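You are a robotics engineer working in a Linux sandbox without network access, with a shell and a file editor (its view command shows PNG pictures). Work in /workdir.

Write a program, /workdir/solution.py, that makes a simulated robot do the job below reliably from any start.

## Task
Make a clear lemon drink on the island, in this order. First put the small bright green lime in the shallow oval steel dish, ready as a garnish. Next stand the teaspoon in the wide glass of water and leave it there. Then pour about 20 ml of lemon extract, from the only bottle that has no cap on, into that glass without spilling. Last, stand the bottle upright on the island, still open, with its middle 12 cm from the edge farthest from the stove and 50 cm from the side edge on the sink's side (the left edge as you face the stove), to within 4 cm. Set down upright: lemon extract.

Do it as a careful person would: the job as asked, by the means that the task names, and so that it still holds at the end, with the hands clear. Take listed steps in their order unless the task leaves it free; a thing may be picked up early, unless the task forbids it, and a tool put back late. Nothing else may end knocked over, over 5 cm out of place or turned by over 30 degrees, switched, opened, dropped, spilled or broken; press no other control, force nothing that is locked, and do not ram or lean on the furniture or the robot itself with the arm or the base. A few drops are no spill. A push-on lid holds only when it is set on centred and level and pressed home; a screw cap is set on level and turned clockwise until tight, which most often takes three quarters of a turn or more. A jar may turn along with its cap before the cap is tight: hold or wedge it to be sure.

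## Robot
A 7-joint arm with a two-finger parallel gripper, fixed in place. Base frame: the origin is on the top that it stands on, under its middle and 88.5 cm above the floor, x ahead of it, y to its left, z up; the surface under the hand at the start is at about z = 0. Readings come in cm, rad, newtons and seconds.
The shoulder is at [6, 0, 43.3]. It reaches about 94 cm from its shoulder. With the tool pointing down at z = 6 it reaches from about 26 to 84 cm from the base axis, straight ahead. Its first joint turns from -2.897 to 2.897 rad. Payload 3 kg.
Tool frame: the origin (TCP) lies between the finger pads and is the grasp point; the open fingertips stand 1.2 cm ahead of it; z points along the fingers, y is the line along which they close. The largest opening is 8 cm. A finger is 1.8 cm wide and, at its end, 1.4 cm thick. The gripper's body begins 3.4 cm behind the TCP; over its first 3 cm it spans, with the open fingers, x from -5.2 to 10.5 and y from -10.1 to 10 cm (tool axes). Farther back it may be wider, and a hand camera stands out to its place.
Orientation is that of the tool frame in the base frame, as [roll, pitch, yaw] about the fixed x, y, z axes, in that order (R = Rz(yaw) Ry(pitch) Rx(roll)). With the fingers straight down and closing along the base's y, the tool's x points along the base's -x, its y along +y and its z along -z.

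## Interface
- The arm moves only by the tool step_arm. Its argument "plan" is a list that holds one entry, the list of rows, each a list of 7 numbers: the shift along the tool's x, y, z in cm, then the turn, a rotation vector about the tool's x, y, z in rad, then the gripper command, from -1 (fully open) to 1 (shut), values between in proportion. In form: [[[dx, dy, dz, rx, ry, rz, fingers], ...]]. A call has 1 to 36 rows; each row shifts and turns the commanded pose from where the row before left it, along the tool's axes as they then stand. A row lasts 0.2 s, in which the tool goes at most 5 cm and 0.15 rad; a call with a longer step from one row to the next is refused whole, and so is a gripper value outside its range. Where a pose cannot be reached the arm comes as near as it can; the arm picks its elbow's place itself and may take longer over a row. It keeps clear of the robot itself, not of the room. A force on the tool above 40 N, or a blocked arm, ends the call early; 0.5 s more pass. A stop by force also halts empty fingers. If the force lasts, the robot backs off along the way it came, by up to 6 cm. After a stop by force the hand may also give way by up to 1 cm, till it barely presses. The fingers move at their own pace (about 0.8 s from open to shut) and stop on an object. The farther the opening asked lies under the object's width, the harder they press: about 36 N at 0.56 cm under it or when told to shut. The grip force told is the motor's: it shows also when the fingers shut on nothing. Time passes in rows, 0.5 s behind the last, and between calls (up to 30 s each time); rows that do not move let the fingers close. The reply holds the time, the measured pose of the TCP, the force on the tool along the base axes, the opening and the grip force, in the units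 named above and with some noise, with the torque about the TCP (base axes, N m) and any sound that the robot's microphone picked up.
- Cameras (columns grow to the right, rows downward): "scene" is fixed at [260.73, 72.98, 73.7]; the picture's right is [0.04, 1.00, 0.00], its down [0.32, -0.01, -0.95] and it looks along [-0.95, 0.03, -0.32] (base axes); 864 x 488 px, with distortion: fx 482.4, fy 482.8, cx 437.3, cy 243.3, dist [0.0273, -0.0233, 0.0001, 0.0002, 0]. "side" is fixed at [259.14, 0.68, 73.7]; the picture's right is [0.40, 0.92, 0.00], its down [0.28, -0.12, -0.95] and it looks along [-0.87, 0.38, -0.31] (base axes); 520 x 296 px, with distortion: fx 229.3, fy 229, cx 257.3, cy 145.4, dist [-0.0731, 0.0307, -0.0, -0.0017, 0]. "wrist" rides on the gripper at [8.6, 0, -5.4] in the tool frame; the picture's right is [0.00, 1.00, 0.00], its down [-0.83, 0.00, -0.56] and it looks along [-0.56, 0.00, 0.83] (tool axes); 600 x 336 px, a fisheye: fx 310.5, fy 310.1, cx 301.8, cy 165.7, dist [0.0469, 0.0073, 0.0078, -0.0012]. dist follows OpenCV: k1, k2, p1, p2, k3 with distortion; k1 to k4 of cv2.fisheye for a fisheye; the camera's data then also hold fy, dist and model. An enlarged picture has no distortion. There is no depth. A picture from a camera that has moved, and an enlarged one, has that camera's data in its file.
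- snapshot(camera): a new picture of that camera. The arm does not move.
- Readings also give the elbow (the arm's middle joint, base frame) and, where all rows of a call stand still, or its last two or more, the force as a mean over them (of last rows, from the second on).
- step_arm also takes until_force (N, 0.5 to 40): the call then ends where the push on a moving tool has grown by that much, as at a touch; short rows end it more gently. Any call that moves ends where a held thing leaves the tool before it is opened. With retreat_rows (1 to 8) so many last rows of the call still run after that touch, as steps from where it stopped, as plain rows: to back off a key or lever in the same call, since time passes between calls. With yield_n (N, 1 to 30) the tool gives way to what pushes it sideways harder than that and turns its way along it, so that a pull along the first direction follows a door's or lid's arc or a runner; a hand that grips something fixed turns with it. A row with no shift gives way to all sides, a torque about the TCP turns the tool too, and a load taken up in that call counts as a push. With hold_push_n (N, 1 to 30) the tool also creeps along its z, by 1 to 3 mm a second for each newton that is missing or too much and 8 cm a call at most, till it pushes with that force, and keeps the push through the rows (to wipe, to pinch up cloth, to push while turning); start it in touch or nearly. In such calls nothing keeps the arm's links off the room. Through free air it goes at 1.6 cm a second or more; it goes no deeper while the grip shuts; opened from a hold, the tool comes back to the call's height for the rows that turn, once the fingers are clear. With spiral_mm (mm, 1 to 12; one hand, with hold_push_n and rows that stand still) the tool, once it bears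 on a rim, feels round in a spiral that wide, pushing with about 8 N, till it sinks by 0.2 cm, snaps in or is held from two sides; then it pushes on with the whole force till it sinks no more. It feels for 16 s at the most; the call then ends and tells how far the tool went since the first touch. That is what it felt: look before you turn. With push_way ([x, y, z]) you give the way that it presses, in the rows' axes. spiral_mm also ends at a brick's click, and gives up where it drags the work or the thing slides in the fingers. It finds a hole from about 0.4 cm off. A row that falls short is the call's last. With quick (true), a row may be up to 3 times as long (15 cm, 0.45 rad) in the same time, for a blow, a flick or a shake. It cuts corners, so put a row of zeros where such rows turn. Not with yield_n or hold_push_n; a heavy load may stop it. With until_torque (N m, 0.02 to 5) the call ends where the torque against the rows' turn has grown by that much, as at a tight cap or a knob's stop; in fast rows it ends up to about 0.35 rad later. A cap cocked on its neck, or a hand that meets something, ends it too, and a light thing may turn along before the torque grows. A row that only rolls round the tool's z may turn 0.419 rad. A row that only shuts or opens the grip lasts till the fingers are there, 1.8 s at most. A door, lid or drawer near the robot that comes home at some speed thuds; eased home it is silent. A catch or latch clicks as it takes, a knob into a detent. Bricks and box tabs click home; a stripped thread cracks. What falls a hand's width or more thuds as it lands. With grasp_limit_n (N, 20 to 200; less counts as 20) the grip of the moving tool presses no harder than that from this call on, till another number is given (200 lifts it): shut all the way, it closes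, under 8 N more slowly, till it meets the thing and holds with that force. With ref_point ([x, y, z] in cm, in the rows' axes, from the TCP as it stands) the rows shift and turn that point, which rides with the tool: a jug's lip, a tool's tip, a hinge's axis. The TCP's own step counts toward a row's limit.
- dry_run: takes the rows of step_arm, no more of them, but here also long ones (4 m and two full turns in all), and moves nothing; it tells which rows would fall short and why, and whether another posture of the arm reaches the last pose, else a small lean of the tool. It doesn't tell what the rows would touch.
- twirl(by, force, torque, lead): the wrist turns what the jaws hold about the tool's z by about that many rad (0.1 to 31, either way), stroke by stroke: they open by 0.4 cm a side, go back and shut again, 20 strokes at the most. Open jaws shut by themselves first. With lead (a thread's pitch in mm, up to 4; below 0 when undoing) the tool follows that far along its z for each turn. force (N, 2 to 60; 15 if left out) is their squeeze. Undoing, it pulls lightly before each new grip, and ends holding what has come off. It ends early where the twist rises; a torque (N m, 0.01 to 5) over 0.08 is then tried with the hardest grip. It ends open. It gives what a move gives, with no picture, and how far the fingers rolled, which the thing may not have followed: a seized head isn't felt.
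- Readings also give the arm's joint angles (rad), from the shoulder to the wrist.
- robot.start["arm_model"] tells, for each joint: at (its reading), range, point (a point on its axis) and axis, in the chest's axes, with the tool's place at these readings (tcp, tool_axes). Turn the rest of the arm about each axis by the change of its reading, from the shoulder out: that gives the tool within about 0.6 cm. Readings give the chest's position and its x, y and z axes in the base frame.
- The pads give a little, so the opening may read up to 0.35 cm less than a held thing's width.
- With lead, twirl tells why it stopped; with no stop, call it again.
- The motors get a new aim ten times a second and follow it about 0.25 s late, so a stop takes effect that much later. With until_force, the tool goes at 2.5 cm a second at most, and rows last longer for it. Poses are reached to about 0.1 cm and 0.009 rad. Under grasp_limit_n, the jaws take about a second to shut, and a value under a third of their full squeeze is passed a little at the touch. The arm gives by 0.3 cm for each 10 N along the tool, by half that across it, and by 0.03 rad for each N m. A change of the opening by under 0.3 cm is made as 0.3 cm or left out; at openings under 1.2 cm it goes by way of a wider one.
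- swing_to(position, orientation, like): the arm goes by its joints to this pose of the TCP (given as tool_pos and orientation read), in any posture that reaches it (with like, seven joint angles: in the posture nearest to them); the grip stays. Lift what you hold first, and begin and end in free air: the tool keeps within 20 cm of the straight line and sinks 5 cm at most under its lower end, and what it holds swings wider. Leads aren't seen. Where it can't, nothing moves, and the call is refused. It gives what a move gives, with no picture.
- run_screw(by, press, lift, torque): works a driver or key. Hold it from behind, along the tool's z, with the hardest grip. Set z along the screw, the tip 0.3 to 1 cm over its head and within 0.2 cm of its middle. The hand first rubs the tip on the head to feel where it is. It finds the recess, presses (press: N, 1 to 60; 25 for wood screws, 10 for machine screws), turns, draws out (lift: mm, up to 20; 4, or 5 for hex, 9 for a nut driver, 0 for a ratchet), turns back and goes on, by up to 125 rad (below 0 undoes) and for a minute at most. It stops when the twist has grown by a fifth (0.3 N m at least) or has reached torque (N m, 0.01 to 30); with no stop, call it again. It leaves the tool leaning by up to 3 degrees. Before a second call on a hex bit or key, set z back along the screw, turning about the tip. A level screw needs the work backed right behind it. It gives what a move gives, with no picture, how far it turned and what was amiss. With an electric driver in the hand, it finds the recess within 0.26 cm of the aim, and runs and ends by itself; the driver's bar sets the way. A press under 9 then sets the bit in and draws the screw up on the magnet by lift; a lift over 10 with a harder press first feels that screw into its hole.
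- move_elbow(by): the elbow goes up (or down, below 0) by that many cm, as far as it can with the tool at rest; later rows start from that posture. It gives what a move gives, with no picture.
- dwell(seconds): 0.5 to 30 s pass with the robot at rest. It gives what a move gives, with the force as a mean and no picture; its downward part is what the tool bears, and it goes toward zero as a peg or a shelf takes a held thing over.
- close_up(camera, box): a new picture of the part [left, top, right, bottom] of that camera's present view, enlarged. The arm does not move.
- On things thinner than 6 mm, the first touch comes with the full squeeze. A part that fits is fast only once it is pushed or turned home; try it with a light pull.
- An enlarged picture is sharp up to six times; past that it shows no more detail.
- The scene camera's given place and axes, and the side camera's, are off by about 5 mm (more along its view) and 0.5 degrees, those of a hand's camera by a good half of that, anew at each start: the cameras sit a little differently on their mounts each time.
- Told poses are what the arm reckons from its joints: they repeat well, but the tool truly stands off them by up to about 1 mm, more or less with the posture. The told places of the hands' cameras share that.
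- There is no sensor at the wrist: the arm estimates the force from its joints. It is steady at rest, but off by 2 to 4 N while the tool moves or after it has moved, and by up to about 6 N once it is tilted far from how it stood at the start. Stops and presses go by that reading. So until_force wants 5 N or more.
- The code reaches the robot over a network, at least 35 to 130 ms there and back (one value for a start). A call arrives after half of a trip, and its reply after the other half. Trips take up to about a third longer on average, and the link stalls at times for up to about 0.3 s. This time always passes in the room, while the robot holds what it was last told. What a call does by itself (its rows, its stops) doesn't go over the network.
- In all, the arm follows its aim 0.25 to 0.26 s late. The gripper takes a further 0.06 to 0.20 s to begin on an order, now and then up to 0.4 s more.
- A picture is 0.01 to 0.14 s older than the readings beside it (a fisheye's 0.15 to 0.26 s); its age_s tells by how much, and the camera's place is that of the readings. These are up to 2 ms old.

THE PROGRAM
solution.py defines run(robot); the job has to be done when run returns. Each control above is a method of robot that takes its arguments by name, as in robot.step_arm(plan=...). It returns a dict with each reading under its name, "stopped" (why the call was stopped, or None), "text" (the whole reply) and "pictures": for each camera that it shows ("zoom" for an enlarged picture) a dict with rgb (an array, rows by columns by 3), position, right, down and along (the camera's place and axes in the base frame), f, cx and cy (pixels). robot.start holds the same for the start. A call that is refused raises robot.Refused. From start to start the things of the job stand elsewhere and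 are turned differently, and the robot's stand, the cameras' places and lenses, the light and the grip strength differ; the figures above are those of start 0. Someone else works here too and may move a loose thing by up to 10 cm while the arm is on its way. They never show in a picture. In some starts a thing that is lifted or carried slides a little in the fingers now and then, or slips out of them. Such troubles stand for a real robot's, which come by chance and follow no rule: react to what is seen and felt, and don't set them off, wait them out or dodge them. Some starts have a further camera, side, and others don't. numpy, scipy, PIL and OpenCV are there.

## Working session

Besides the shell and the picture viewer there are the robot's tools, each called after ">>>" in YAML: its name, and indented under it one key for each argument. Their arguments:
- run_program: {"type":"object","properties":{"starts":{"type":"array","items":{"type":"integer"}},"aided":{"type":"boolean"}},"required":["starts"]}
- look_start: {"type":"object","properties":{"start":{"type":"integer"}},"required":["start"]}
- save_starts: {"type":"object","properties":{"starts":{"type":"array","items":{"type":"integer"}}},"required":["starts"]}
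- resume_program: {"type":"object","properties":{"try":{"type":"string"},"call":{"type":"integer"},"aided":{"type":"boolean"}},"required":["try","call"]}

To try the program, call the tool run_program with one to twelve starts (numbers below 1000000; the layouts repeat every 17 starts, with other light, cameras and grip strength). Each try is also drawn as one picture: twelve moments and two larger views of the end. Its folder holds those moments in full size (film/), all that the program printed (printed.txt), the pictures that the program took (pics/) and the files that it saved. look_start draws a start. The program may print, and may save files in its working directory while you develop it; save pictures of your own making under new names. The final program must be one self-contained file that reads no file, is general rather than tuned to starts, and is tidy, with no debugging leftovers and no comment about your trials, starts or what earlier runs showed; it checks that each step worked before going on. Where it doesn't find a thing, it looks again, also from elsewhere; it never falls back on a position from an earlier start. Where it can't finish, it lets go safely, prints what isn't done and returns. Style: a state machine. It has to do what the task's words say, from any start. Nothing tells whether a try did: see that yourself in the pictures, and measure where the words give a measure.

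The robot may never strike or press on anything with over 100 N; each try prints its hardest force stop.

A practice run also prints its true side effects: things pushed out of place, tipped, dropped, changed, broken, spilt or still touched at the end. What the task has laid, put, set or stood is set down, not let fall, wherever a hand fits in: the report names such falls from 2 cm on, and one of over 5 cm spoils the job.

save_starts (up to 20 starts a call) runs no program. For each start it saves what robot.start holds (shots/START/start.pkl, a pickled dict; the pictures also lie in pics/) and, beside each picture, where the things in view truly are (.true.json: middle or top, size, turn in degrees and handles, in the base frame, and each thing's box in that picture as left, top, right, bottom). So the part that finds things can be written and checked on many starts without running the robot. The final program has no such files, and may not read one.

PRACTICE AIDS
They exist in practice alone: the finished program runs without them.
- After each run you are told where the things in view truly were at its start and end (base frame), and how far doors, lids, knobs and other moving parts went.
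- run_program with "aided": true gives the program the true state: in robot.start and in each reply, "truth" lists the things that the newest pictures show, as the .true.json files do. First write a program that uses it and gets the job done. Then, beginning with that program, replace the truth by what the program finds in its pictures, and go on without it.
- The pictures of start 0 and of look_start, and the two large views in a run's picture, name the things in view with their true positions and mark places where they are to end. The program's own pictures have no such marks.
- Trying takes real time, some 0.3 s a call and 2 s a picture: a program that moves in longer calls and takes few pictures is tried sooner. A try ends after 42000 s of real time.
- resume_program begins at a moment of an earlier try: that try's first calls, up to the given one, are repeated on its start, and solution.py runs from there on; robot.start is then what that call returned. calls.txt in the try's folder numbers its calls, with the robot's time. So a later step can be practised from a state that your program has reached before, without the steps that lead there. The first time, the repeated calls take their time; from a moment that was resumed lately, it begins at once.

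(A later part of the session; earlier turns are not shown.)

View /workdir/v/w0.png

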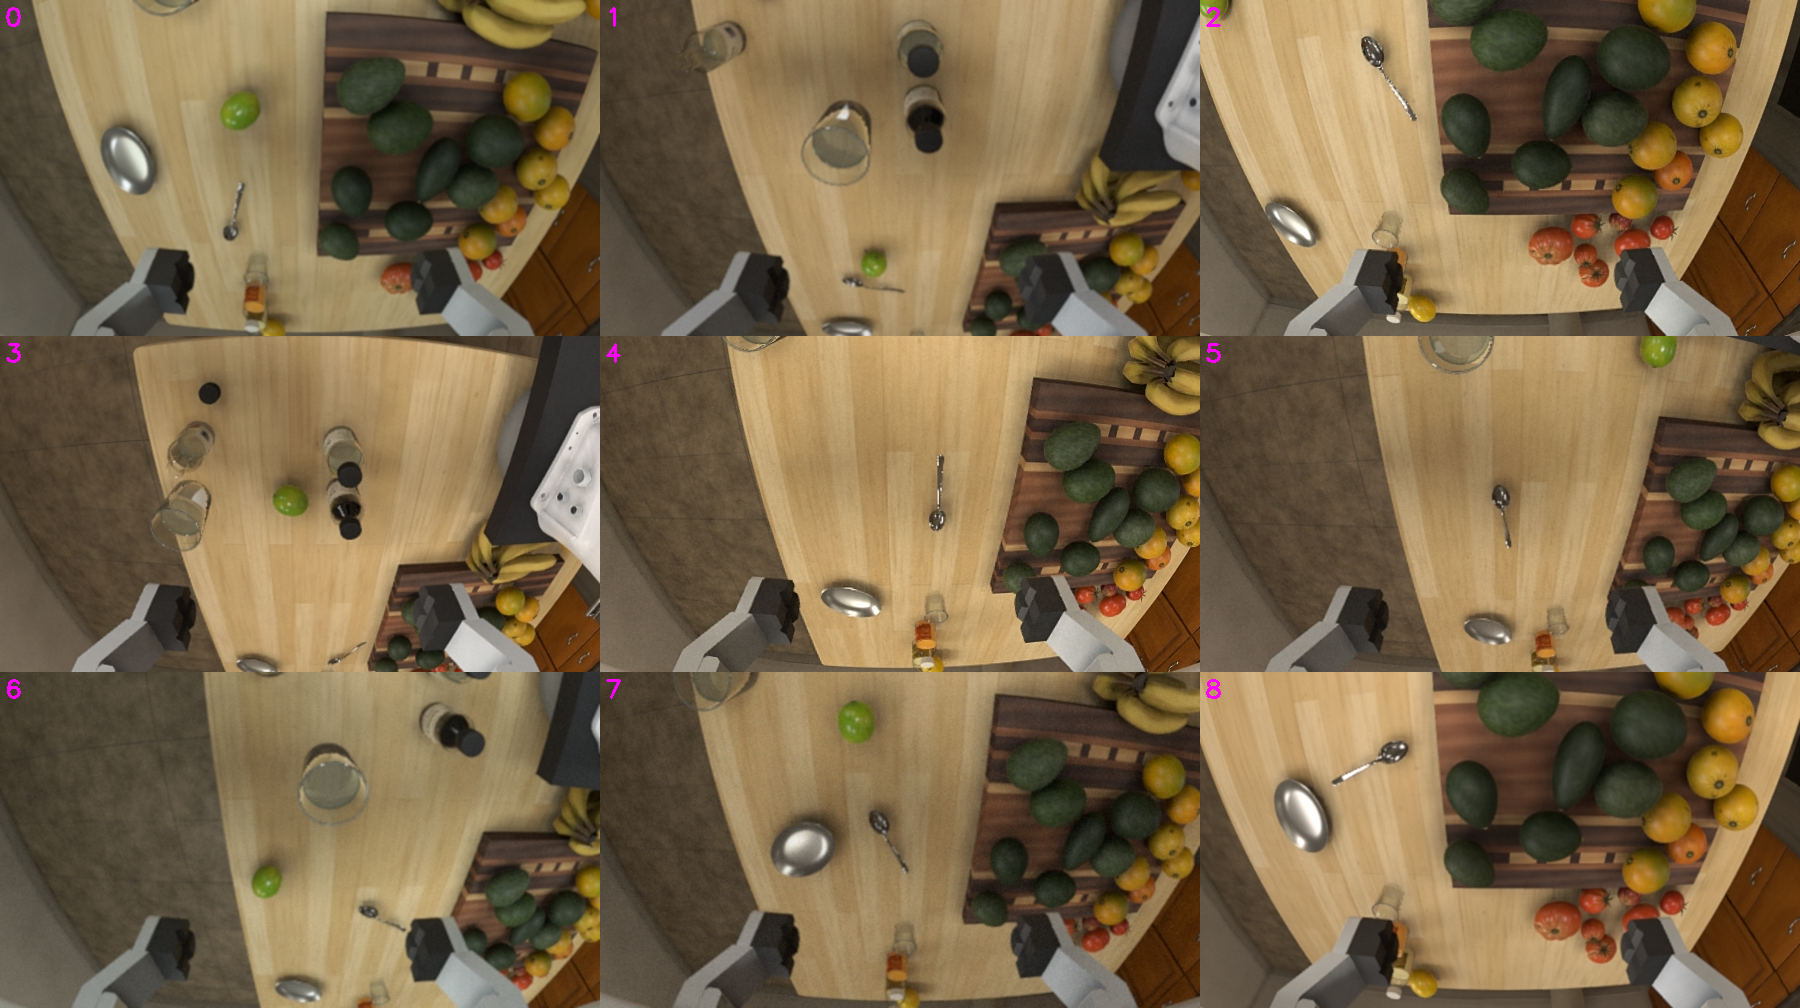

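View /workdir/v/w1.png

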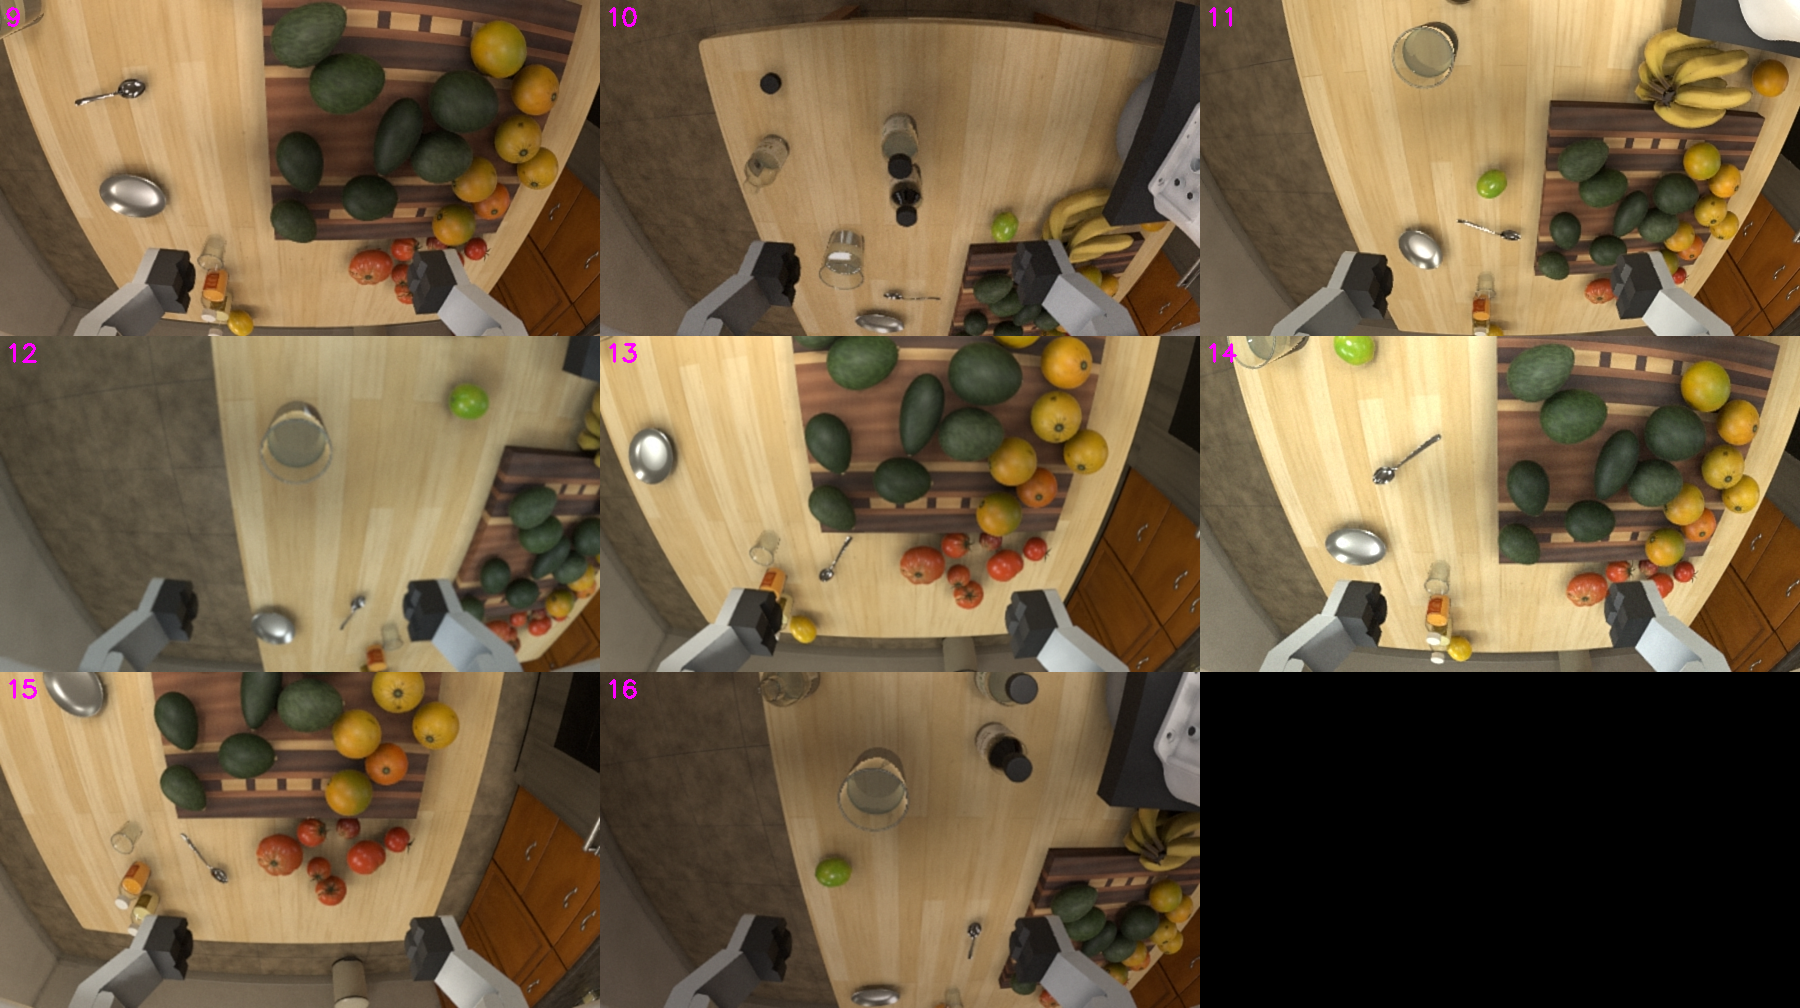

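View /workdir/v/s0.png

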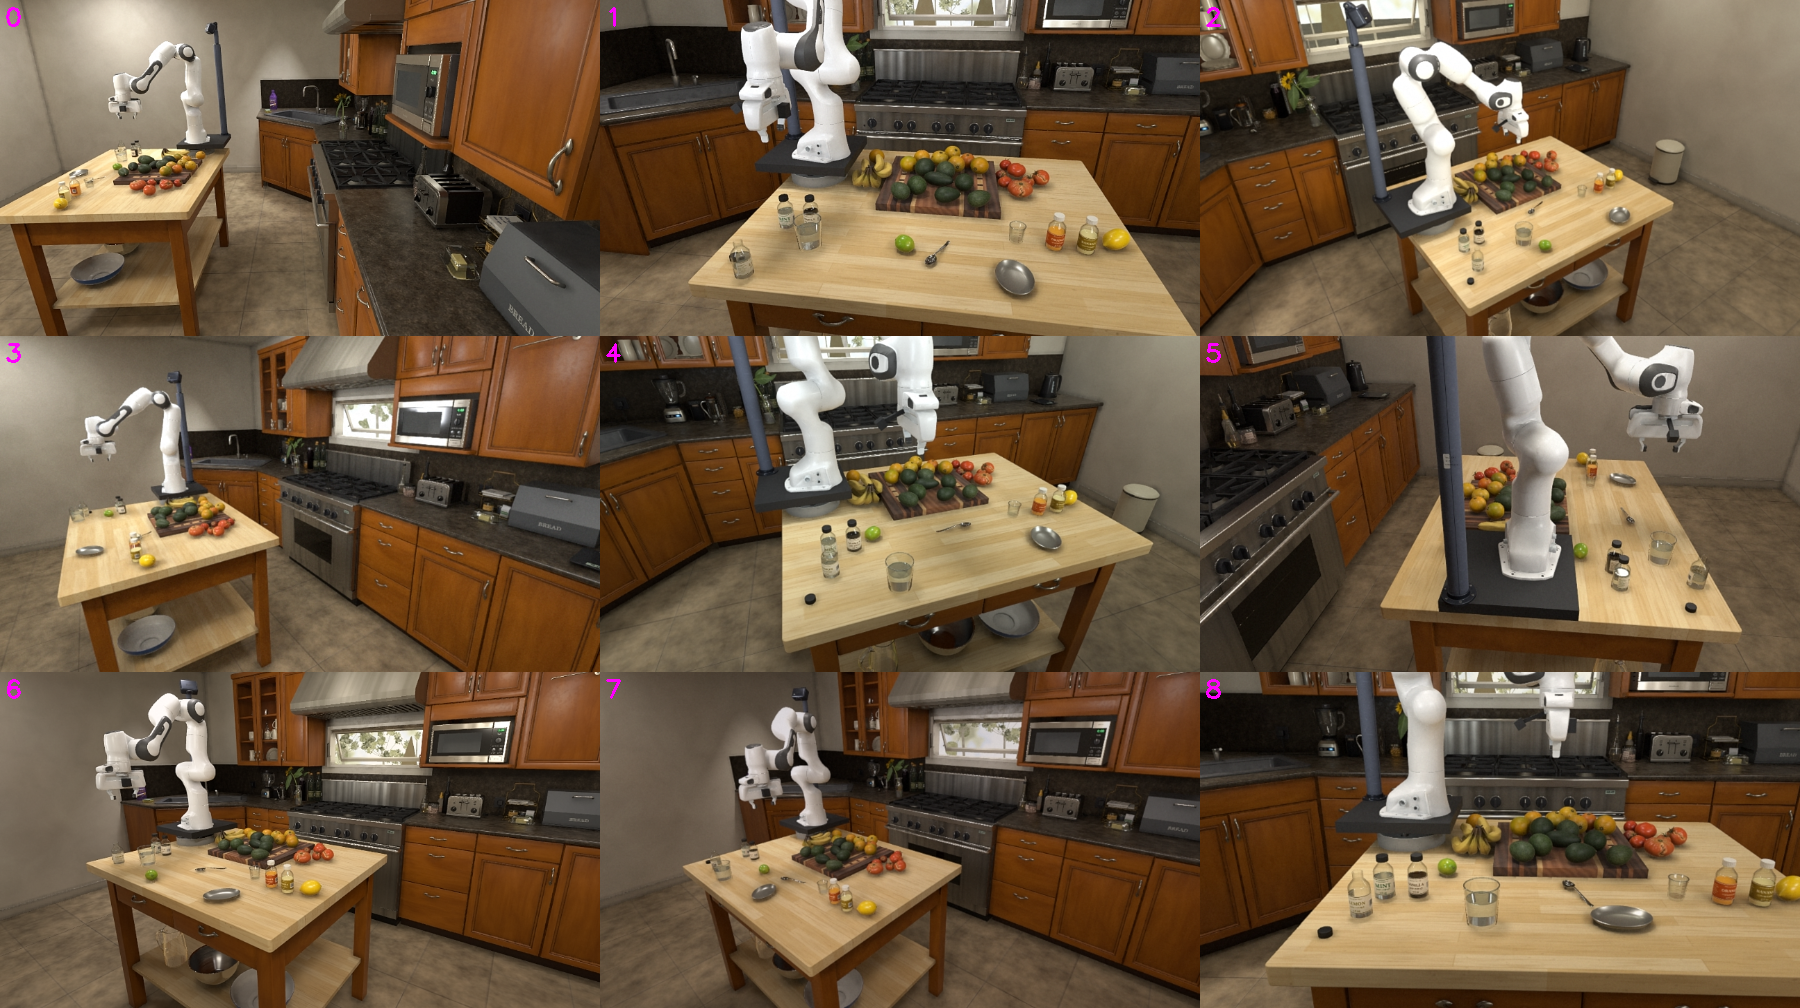

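View /workdir/v/s1.png

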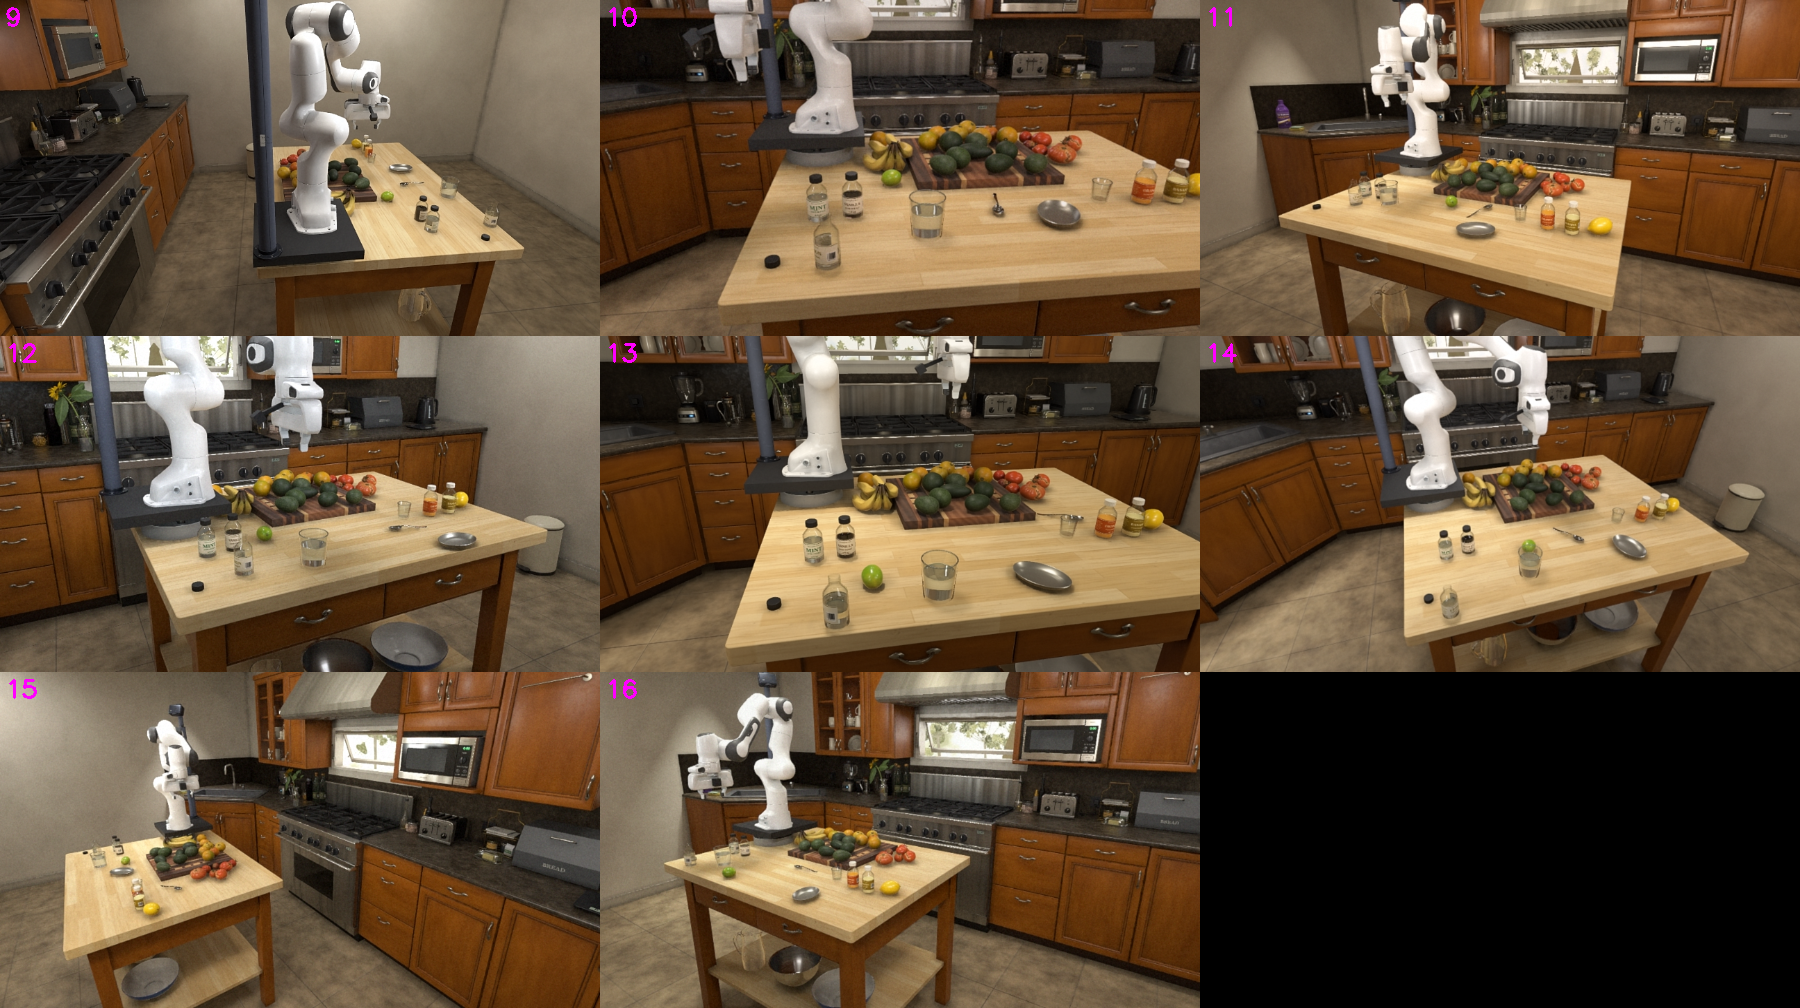

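```bash
cd /workdir; mkdir -p dev; cat > dev/base.py <<'E'
import math, time, pickle, json
import numpy as np, cv2
from scipy.spatial.transform import Rotation as Rot

def rotv(v): return Rot.from_rotvec(np.asarray(v,float)).as_matrix()
def logr(R): return Rot.from_matrix(R).as_rotvec()
def tool_frame(heading, pitch, roll=0.0):
    """z points along heading, pitch below the horizontal; x (camera side) is up/back"""
    h=np.array([math.cos(heading),math.sin(heading),0.]); up=np.array([0,0,1.])
    z=h*math.cos(pitch)-up*math.sin(pitch); x=h*math.sin(pitch)+up*math.cos(pitch)
    R=np.column_stack([x,np.cross(z,x),z])
    return R@rotv([0,0,roll])
class Arm:
    def __init__(s,robot):
        s.r=robot; s.take(robot.start); s.grip=-1.0; s.cp=s.p.copy(); s.cR=s.R.copy()
    def take(s,rep):
        s.rep=rep; s.p=np.array(rep['tool_pos'],float); s.R=Rot.from_euler('xyz',rep['orientation']).as_matrix(); s.q=np.array(rep['joint angles'])
        return rep
    def rows(s,poses,grip):
        p,R=s.cp,s.cR; out=[]
        for P,Q in poses:
            out.append([*map(float,R.T@(P-p)),*map(float,logr(R.T@Q)),grip]); p,R=P,Q
        return out
    def follow(s,poses,**kw):
        for i in range(0,len(poses),36):
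            part=poses[i:i+36]
            rep=s.take(s.r.step_arm(plan=[s.rows(part,s.grip)],**kw))
            s.cp,s.cR=part[-1]
            if rep['stopped'] or np.linalg.norm(s.p-s.cp)>0.6:
                print('stopped',rep['stopped'],s.p,s.cp); s.cp,s.cR=s.p.copy(),s.R.copy(); return rep
        return rep
    def line(s,p,R=None,step=4.0,turn=0.14,**kw):
        p=np.array(p,float); R=s.cR if R is None else R
        w=logr(R@s.cR.T); n=max(1,math.ceil(max(np.linalg.norm(p-s.cp)/step,np.linalg.norm(w)/turn)))
        return s.follow([(s.cp+(p-s.cp)*k/n,rotv(w*k/n)@s.cR) for k in range(1,n+1)],**kw)
    def fingers(s,width,n=1,**kw):
        s.grip=float(np.clip(1-width/4,-1,1)); return s.follow([(s.cp,s.cR)]*n,**kw)
def truth(rep,name):
    t=rep['truth']
    for x in (t['things'] if isinstance(t,dict) else t):
        if x['name']==name: return x
E
cat > dev/e1.py <<'E'
def run(robot):
    import os
    print(os.getcwd(), os.listdir('.'), os.path.exists('/workdir/dev'))
    print([a for a in dir(robot) if not a.startswith('_')])
    print(robot.start['truth'])
    a=Arm(robot); D=math.radians
    b=np.array(truth(robot.start,'lemon extract bottle')['centre']); g=np.array(truth(robot.start,'tasting glass')['centre'])
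    t=time.time()
    rep=a.line([33,-60,28],tool_frame(D(180),D(90))); print(rep['text'],list(rep),list(rep['pictures']),time.time()-t)
    def zoom(P,half):
        c=robot.start['pictures']['scene']; d=P-c['position']; z=d@c['along']; u=c['cx']+c['f']*(d@c['right'])/z; v=c['cy']+c['f']*(d@c['down'])/z; h=half*c['f']/z
        r=robot.close_up(camera='scene',box=[int(max(0,u-h)),int(max(0,v-h)),int(u+h),int(v+h)]); z=r['pictures']['zoom']; print(r['text'],{k:(v.shape if k=='rgb' else v) for k,v in z.items()})
    a.line([38,-62,12],tool_frame(D(180),D(90))); zoom(a.p+[0,0,14],20)
    a.line([38,-62,20],tool_frame(D(180),D(90)));
    a.line([42,-62,20],tool_frame(D(90),D(90))); a.line([42,-62,12]); zoom(a.p+[0,0,14],20)
    zoom(b,7); zoom(g,7)
    a.line([38,-55,30],tool_frame(D(180),D(90)))
    print(robot.dry_run(plan=[[[0,0,0,0,1.5,0,-1],[0,0,50,0,0,0,-1]]])['text'])
    r=robot.snapshot(camera='wrist'); print(r['text'],r['truth'])
    r=robot.close_up(camera='wrist',box=[250,100,400,250]); z=r['pictures']['zoom']; print(r['text'],{k:(v.shape if k=='rgb' else v) for k,v in z.items()})
    for i in range(4): print(robot.dwell(seconds=2)['text'])
E
cat dev/base.py dev/e1.py > solution.py
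```

```text
(no output)
```

>>> run_program:
  starts: [8]
  aided: true

```text
start 8: the program ran to its end; ended at 24 s after 17 calls; force stops 0; side effects: none; picture: runs/002_start8/film.png
truly, at the start (base frame, cm): lime middle [15.5, -27.4, 2.3], turned -44.0 degrees; steel spoon rest middle [57.4, -52.4, 0.9], turned 0.0 degrees; teaspoon middle [49.7, -39.2, 0.7], turned 113.0 degrees; glass top [26.9, -53.9, 0.9], turned -29.0 degrees; two-tier wire stand middle [164.2, 151.5, 18.1], turned 0.0 degrees; lemon extract bottle middle [-0.3, -51.2, 5.4], turned -5.0 degrees; tasting glass middle [26.9, -53.9, 4.6], turned -29.0 degrees; island top top [48.1, -22.5, 0.0], turned 0.0 degrees; avocado middle [41.1, -19.0, 6.0], turned 0.0 degrees; avocado middle [35.7, -23.3, 5.7], turned 0.0 degrees; avocado middle [52.2, -24.0, 5.6], turned 0.0 degrees; avocado middle [48.5, -12.1, 5.3], turned 0.0 degrees; avocado middle [57.7, -14.4, 6.0], turned 0.0 degrees; avocado middle [42.6, -4.5, 6.4], turned 0.0 degrees; avocado middle [50.6, -5.5, 6.2], turned 0.0 degrees; avocado middle [62.9, -24.8, 5.6], turned 0.0 degrees
truly, at the end (base frame, cm): lime middle [15.5, -27.4, 2.3], turned -44.0 degrees; steel spoon rest middle [57.4, -52.4, 0.9], turned 0.0 degrees; teaspoon middle [49.7, -39.2, 0.7], turned 113.0 degrees; glass top [26.9, -53.9, 0.9], turned -29.0 degrees; two-tier wire stand middle [164.2, 151.5, 18.1], turned 0.0 degrees; lemon extract bottle middle [-0.3, -51.2, 5.4], turned -5.0 degrees; tasting glass middle [26.9, -53.9, 4.6], turned -29.0 degrees; island top top [48.1, -22.5, 0.0], turned 0.0 degrees; vanilla extract bottle cap middle [10.5, -41.2, 10.3], turned -3.0 degrees; avocado middle [35.7, -23.3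, 5.7], turned 0.0 degrees; vanilla extract bottle middle [10.5, -41.2, 5.4], turned -3.0 degrees; avocado middle [52.2, -24.0, 5.6], turned 0.0 degrees; mint extract bottle cap middle [2.5, -42.0, 10.3], turned 6.0 degrees; avocado middle [41.1, -19.0, 6.0], turned 0.0 degrees
truly, parts that move: left island drawer slides from 0 (shut) to 380 (open) mm: 0 at the start, 0 to 0 on the way, 0 at the end; right island drawer slides from 0 (shut) to 380 (open) mm: 0 at the start, 0 to 0 on the way, 0 at the end
.7, 5.7], 'yaw': 0.0, 'tilt': 0, 'foot_top_z': [2.8, 8.5]}, {'name': 'vanilla extract bottle', 'centre': [10.5, -41.2, 5.4], 'size': [4.8, 4.8, 10.7], 'yaw': -3.0, 'tilt': 0, 'foot_top_z': [0.0, 10.7]}, {'name': 'avocado', 'centre': [52.2, -24.0, 5.6], 'size': [10.3, 8.3, 5.6], 'yaw': 0.0, 'tilt': 0, 'foot_top_z': [2.8, 8.4]}, {'name': 'mint extract bottle cap', 'centre': [2.5, -42.0, 10.3], 'size': [2.8, 2.8, 1.4], 'yaw': 6.0, 'tilt': 0, 'foot_top_z': [9.6, 11.0]}, {'name': 'avocado', 'centre': [41.1, -19.0, 6.0], 'size': [9.0, 10.2, 6.5], 'yaw': 0.0, 'tilt': 0, 'foot_top_z': [2.8, 9.3]}]
3.81 times; it has an f, cx and cy of its own {'position': array([ 29.32, -55.11,  35.52]), 'right': array([-0.0023,  1.    , -0.0019]), 'down': array([0.8265, 0.003 , 0.563 ]), 'along': array([ 5.630e-01, -2.000e-04, -8.265e-01]), 'f': 1183.2, 'cx': 204.7, 'cy': 261.5, 'age_s': 0.209, 'rgb': (600, 600, 3)}
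clock: 16.0
tool_pos: [38.01, -55.07, 30.08]
orientation: [-3.14, 0.002, -3.14]
ft_force: [-0.6, -1.7, -0.1]
mean force: [-0.74, -1.74, -0.13]
torque: [0.31, -0.11, -0.03]
opening: 8.01
gripper_force: 0.0
joint angles: [-0.267, 0.6, -0.885, 1.833, 0.557, 0.976, -1.393]
elbow: [25.7, -11.99, 66.4]
chest position: [0.02, -0.01, 43.29]
chest axes: [[1.0, 0.0, 0.0], [0.0, 1.0, 0.0], [0.0, 0.0, 1.0]]
clock: 18.6
tool_pos: [38.01, -55.07, 30.08]
orientation: [-3.14, 0.002, -3.14]
ft_force: [-0.8, -1.7, -0.1]
mean force: [-0.73, -1.75, -0.13]
torque: [0.3, -0.12, -0.03]
opening: 8.01
gripper_force: 0.1
joint angles: [-0.267, 0.6, -0.885, 1.833, 0.557, 0.976, -1.393]
elbow: [25.7, -11.99, 66.4]
chest position: [0.02, -0.01, 43.29]
chest axes: [[1.0, 0.0, 0.0], [0.0, 1.0, 0.0], [0.0, 0.0, 1.0]]
clock: 21.1
tool_pos: [38.02, -55.07, 30.08]
orientation: [-3.14, 0.002, -3.14]
ft_force: [-0.7, -1.7, 0.0]
mean force: [-0.73, -1.77, -0.09]
torque: [0.31, -0.11, -0.03]
opening: 8.01
gripper_force: 0.0
joint angles: [-0.267, 0.6, -0.885, 1.833, 0.557, 0.976, -1.393]
elbow: [25.7, -11.99, 66.4]
chest position: [0.02, -0.01, 43.29]
chest axes: [[1.0, 0.0, 0.0], [0.0, 1.0, 0.0], [0.0, 0.0, 1.0]]
clock: 23.7
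tool_pos: [38.02, -55.07, 30.08]
orientation: [-3.14, 0.002, -3.14]
ft_force: [-0.7, -1.8, -0.1]
mean force: [-0.71, -1.77, -0.08]
torque: [0.31, -0.11, -0.03]
opening: 8.01
gripper_force: 0.2
joint angles: [-0.267, 0.6, -0.885, 1.833, 0.557, 0.976, -1.393]
elbow: [25.7, -11.99, 66.4]
chest position: [0.02, -0.01, 43.29]
chest axes: [[1.0, 0.0, 0.0], [0.0, 1.0, 0.0], [0.0, 0.0, 1.0]]
```

```bash
cd /workdir; ls -R runs/002_start8 | head -80; cut -c1-400 runs/002_start8/printed.txt | head -48; cat runs/002_start8/calls.txt | cut -c1-200
```

```text
runs/002_start8:
calls.txt
film
film.png
pics
printed.txt
solution.py

runs/002_start8/film:
00_0s.png
01_0s.png
02_6s.png
03_6s.png
04_13s.png
05_13s.png
06_19s.png
07_19s.png
08_24s.png
09_24s.png
10_24s.png
11_24s.png

runs/002_start8/pics:
000_scene.json
000_scene.png
000_side.json
000_side.png
000_wrist.json
000_wrist.png
003_zoom.json
003_zoom.png
008_zoom.json
008_zoom.png
009_zoom.json
009_zoom.png
010_zoom.json
010_zoom.png
014_wrist.json
014_wrist.png
015_zoom.json
015_zoom.png
/workdir/runs/002_start8 ['.link', 'solution.py', 'printed.txt', 'pics'] True
['Refused', 'start']
[{'name': 'lime', 'centre': [15.5, -27.4, 2.3], 'size': [5.9, 4.8, 4.6], 'yaw': -44.0, 'tilt': 0, 'foot_top_z': [0.0, 4.6]}, {'name': 'steel spoon rest', 'centre': [57.4, -52.4, 0.9], 'size': [13.4, 9.1, 1.8], 'yaw': 0.0, 'tilt': 0, 'foot_top_z': [0.0, 1.8]}, {'name': 'teaspoon', 'centre': [49.7, -39.2, 0.7], 'size': [14.0, 2.9, 1.4], 'yaw': 113.0, 'tilt': 0, 'foot_top_z': [0.0, 1.4], 'handles': [
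clock: 2.8
tool_pos: [33.01, -60.03, 27.97]
orientation: [3.134, -0.002, -3.14]
ft_force: [-0.3, -0.4, 0.5]
torque: [0.06, 0.13, 0.01]
opening: 8.01
gripper_force: 0.1
joint angles: [-0.445, 0.688, -0.829, 1.737, 0.595, 0.995, -1.504]
elbow: [25.4, -16.0, 64.21]
joints allow a turn about the tool's z of: [3.84, -2.443]
chest position: [0.02, -0.01, 43.29]
chest axes: [[1.0, -0.0001, 0.0], [0.0001, 1.0, 0.0], [0.0, 0.0, 1.0]] ['stopped', 'text', 'clock', 'tool_pos', 'orientation', 'ft_force', 'torque', 'opening', 'gripper_force', 'joint angles', 'elbow', "joints allow a turn about the tool's z of", 'chest position', 'chest axes', 'truth', 'pictures'] [] 2.0711240768432617
1.54 times; it has an f, cx and cy of its own {'position': array([  33.61, -141.15,   49.9 ]), 'right': array([0.9998, 0.0202, 0.    ]), 'down': array([ 0.0066, -0.3279, -0.9447]), 'along': array([-0.0191,  0.9445, -0.328 ]), 'f': 1002.9, 'cx': 359.4, 'cy': 285.0, 'age_s': 0.032, 'rgb': (486, 864, 3)}
1.54 times; it has an f, cx and cy of its own {'position': array([  33.61, -141.15,   49.9 ]), 'right': array([0.9998, 0.0202, 0.    ]), 'down': array([ 0.0066, -0.3279, -0.9447]), 'along': array([-0.0191,  0.9445, -0.328 ]), 'f': 1003.2, 'cx': 311.0, 'cy': 285.1, 'age_s': 0.034, 'rgb': (486, 864, 3)}
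5.36 times; it has an f, cx and cy of its own {'position': array([  33.61, -141.15,   49.9 ]), 'right': array([0.9998, 0.0202, 0.    ]), 'down': array([ 0.0066, -0.3279, -0.9447]), 'along': array([-0.0191,  0.9445, -0.328 ]), 'f': 3481.6, 'cx': 1547.1, 'cy': -179.5, 'age_s': 0.045, 'rgb': (486, 864, 3)}
5.19 times; it has an f, cx and cy of its own {'position': array([  33.61, -141.15,   49.9 ]), 'right': array([0.9998, 0.0202, 0.    ]), 'down': array([ 0.0066, -0.3279, -0.9447]), 'along': array([-0.0191,  0.9445, -0.328 ]), 'f': 3370.4, 'cx': 604.6, 'cy': -241.9, 'age_s': 0.045, 'rgb': (486, 864, 3)}
every row is in reach
taken [{'name': 'lime', 'centre': [15.5, -27.4, 2.3], 'size': [5.9, 4.8, 4.6], 'yaw': -44.0, 'tilt': 0, 'foot_top_z': [0.0, 4.6]}, {'name': 'steel spoon rest', 'centre': [57.4, -52.4, 0.9], 'size': [13.4, 9.1, 1.8], 'yaw': 0.0, 'tilt': 0, 'foot_top_z': [0.0, 1.8]}, {'name': 'teaspoon', 'centre': [49.7, -39.2, 0.7], 'size': [14.0, 2.9, 1.4], 'yaw': 113.0, 'tilt': 0, 'foot_top_z': [0.0, 1.4], 'handl
3.81 times; it has an f, cx and cy of its own {'position': array([ 29.32, -55.11,  35.52]), 'right': array([-0.0023,  1.    , -0.0019]), 'down': array([0.8265, 0.003 , 0.563 ]), 'along': array([ 5.630e-01, -2.000e-04, -8.265e-01]), 'f': 1183.2, 'cx': 204.7, 'cy': 261.5, 'age_s': 0.209, 'rgb': (600, 600, 3)}
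clock: 16.0
tool_pos: [38.01, -55.07, 30.08]
orientation: [-3.14, 0.002, -3.14]
ft_force: [-0.6, -1.7, -0.1]
mean force: [-0.74, -1.74, -0.13]
torque: [0.31, -0.11, -0.03]
opening: 8.01
gripper_force: 0.0
joint angles: [-0.267, 0.6, -0.885, 1.833, 0.557, 0.976, -1.393]
elbow: [25.7, -11.99, 66.4]
chest position: [0.02, -0.01, 43.29]
chest axes: [[1.0, 0.0, 0.0], [0.0, 1.0, 0.0], [0.0, 0.0, 1.0]]
clock: 18.6
tool_pos: [38.01, -55.07, 30.08]
orientation: [-3.14, 0.002, -3.14]
ft_force: [-0.8, -1.7, -0.1]
mean force: [-0.73, -1.75, -0.13]
torque: [0.3, -0.12, -0.03]
opening: 8.01
gripper_force: 0.1
joint angles: [-0.267, 0.6, -0.885, 1.833, 0.557, 0.976, -1.393]
elbow: [25.7, -11.99, 66.4]
chest position: [0.02, -0.01, 43.29]
chest axes: [[1.0, 0.0, 0.0], [0.0, 1.0, 0.0], [0.0, 0.0, 1.0]]
clock: 21.1
tool_pos: [38.02, -55.07, 30.08]
1 2.8 s step_arm
2 4.5 s step_arm
3 4.5 s close_up
4 5.6 s step_arm
5 8.6 s step_arm
6 9.7 s step_arm
7 9.8 s close_up
8 9.9 s close_up
9 10.0 s close_up
10 13.1 s step_arm
11 13.2 s dry_run
12 13.2 s snapshot
13 13.3 s close_up
14 16.0 s dwell
15 18.6 s dwell
16 21.1 s dwell
17 23.7 s dwell
```

```bash
cd /workdir; cat > mont.py <<'E'
import sys,cv2,numpy as np
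# usage: mont.py out cols width files...
out,cols,w=sys.argv[1],int(sys.argv[2]),int(sys.argv[3])
ims=[]
for f in sys.argv[4:]:
    a=cv2.imread(f); a=cv2.resize(a,(w,round(a.shape[0]*w/a.shape[1])),interpolation=cv2.INTER_AREA if a.shape[1]>w else cv2.INTER_CUBIC)
    p=f.split('/'); lab=(p[1].split('_start')[-1]+' ' if len(p)>2 else '')+p[-1][:-4]
    cv2.putText(a,lab,(4,14),0,0.45,(255,0,255),1); ims.append(a)
h=max(a.shape[0] for a in ims)
ims=[np.pad(a,((0,h-a.shape[0]),(0,0),(0,0))) for a in ims]
while len(ims)%cols: ims.append(ims[0]*0)
cv2.imwrite(out,np.vstack([np.hstack(ims[i:i+cols]) for i in range(0,len(ims),cols)]))
E
R=runs/002_start8/pics; python3 mont.py v/m.png 2 864 $R/003_zoom.png $R/008_zoom.png $R/009_zoom.png $R/010_zoom.png
```

```text
(no output)
```

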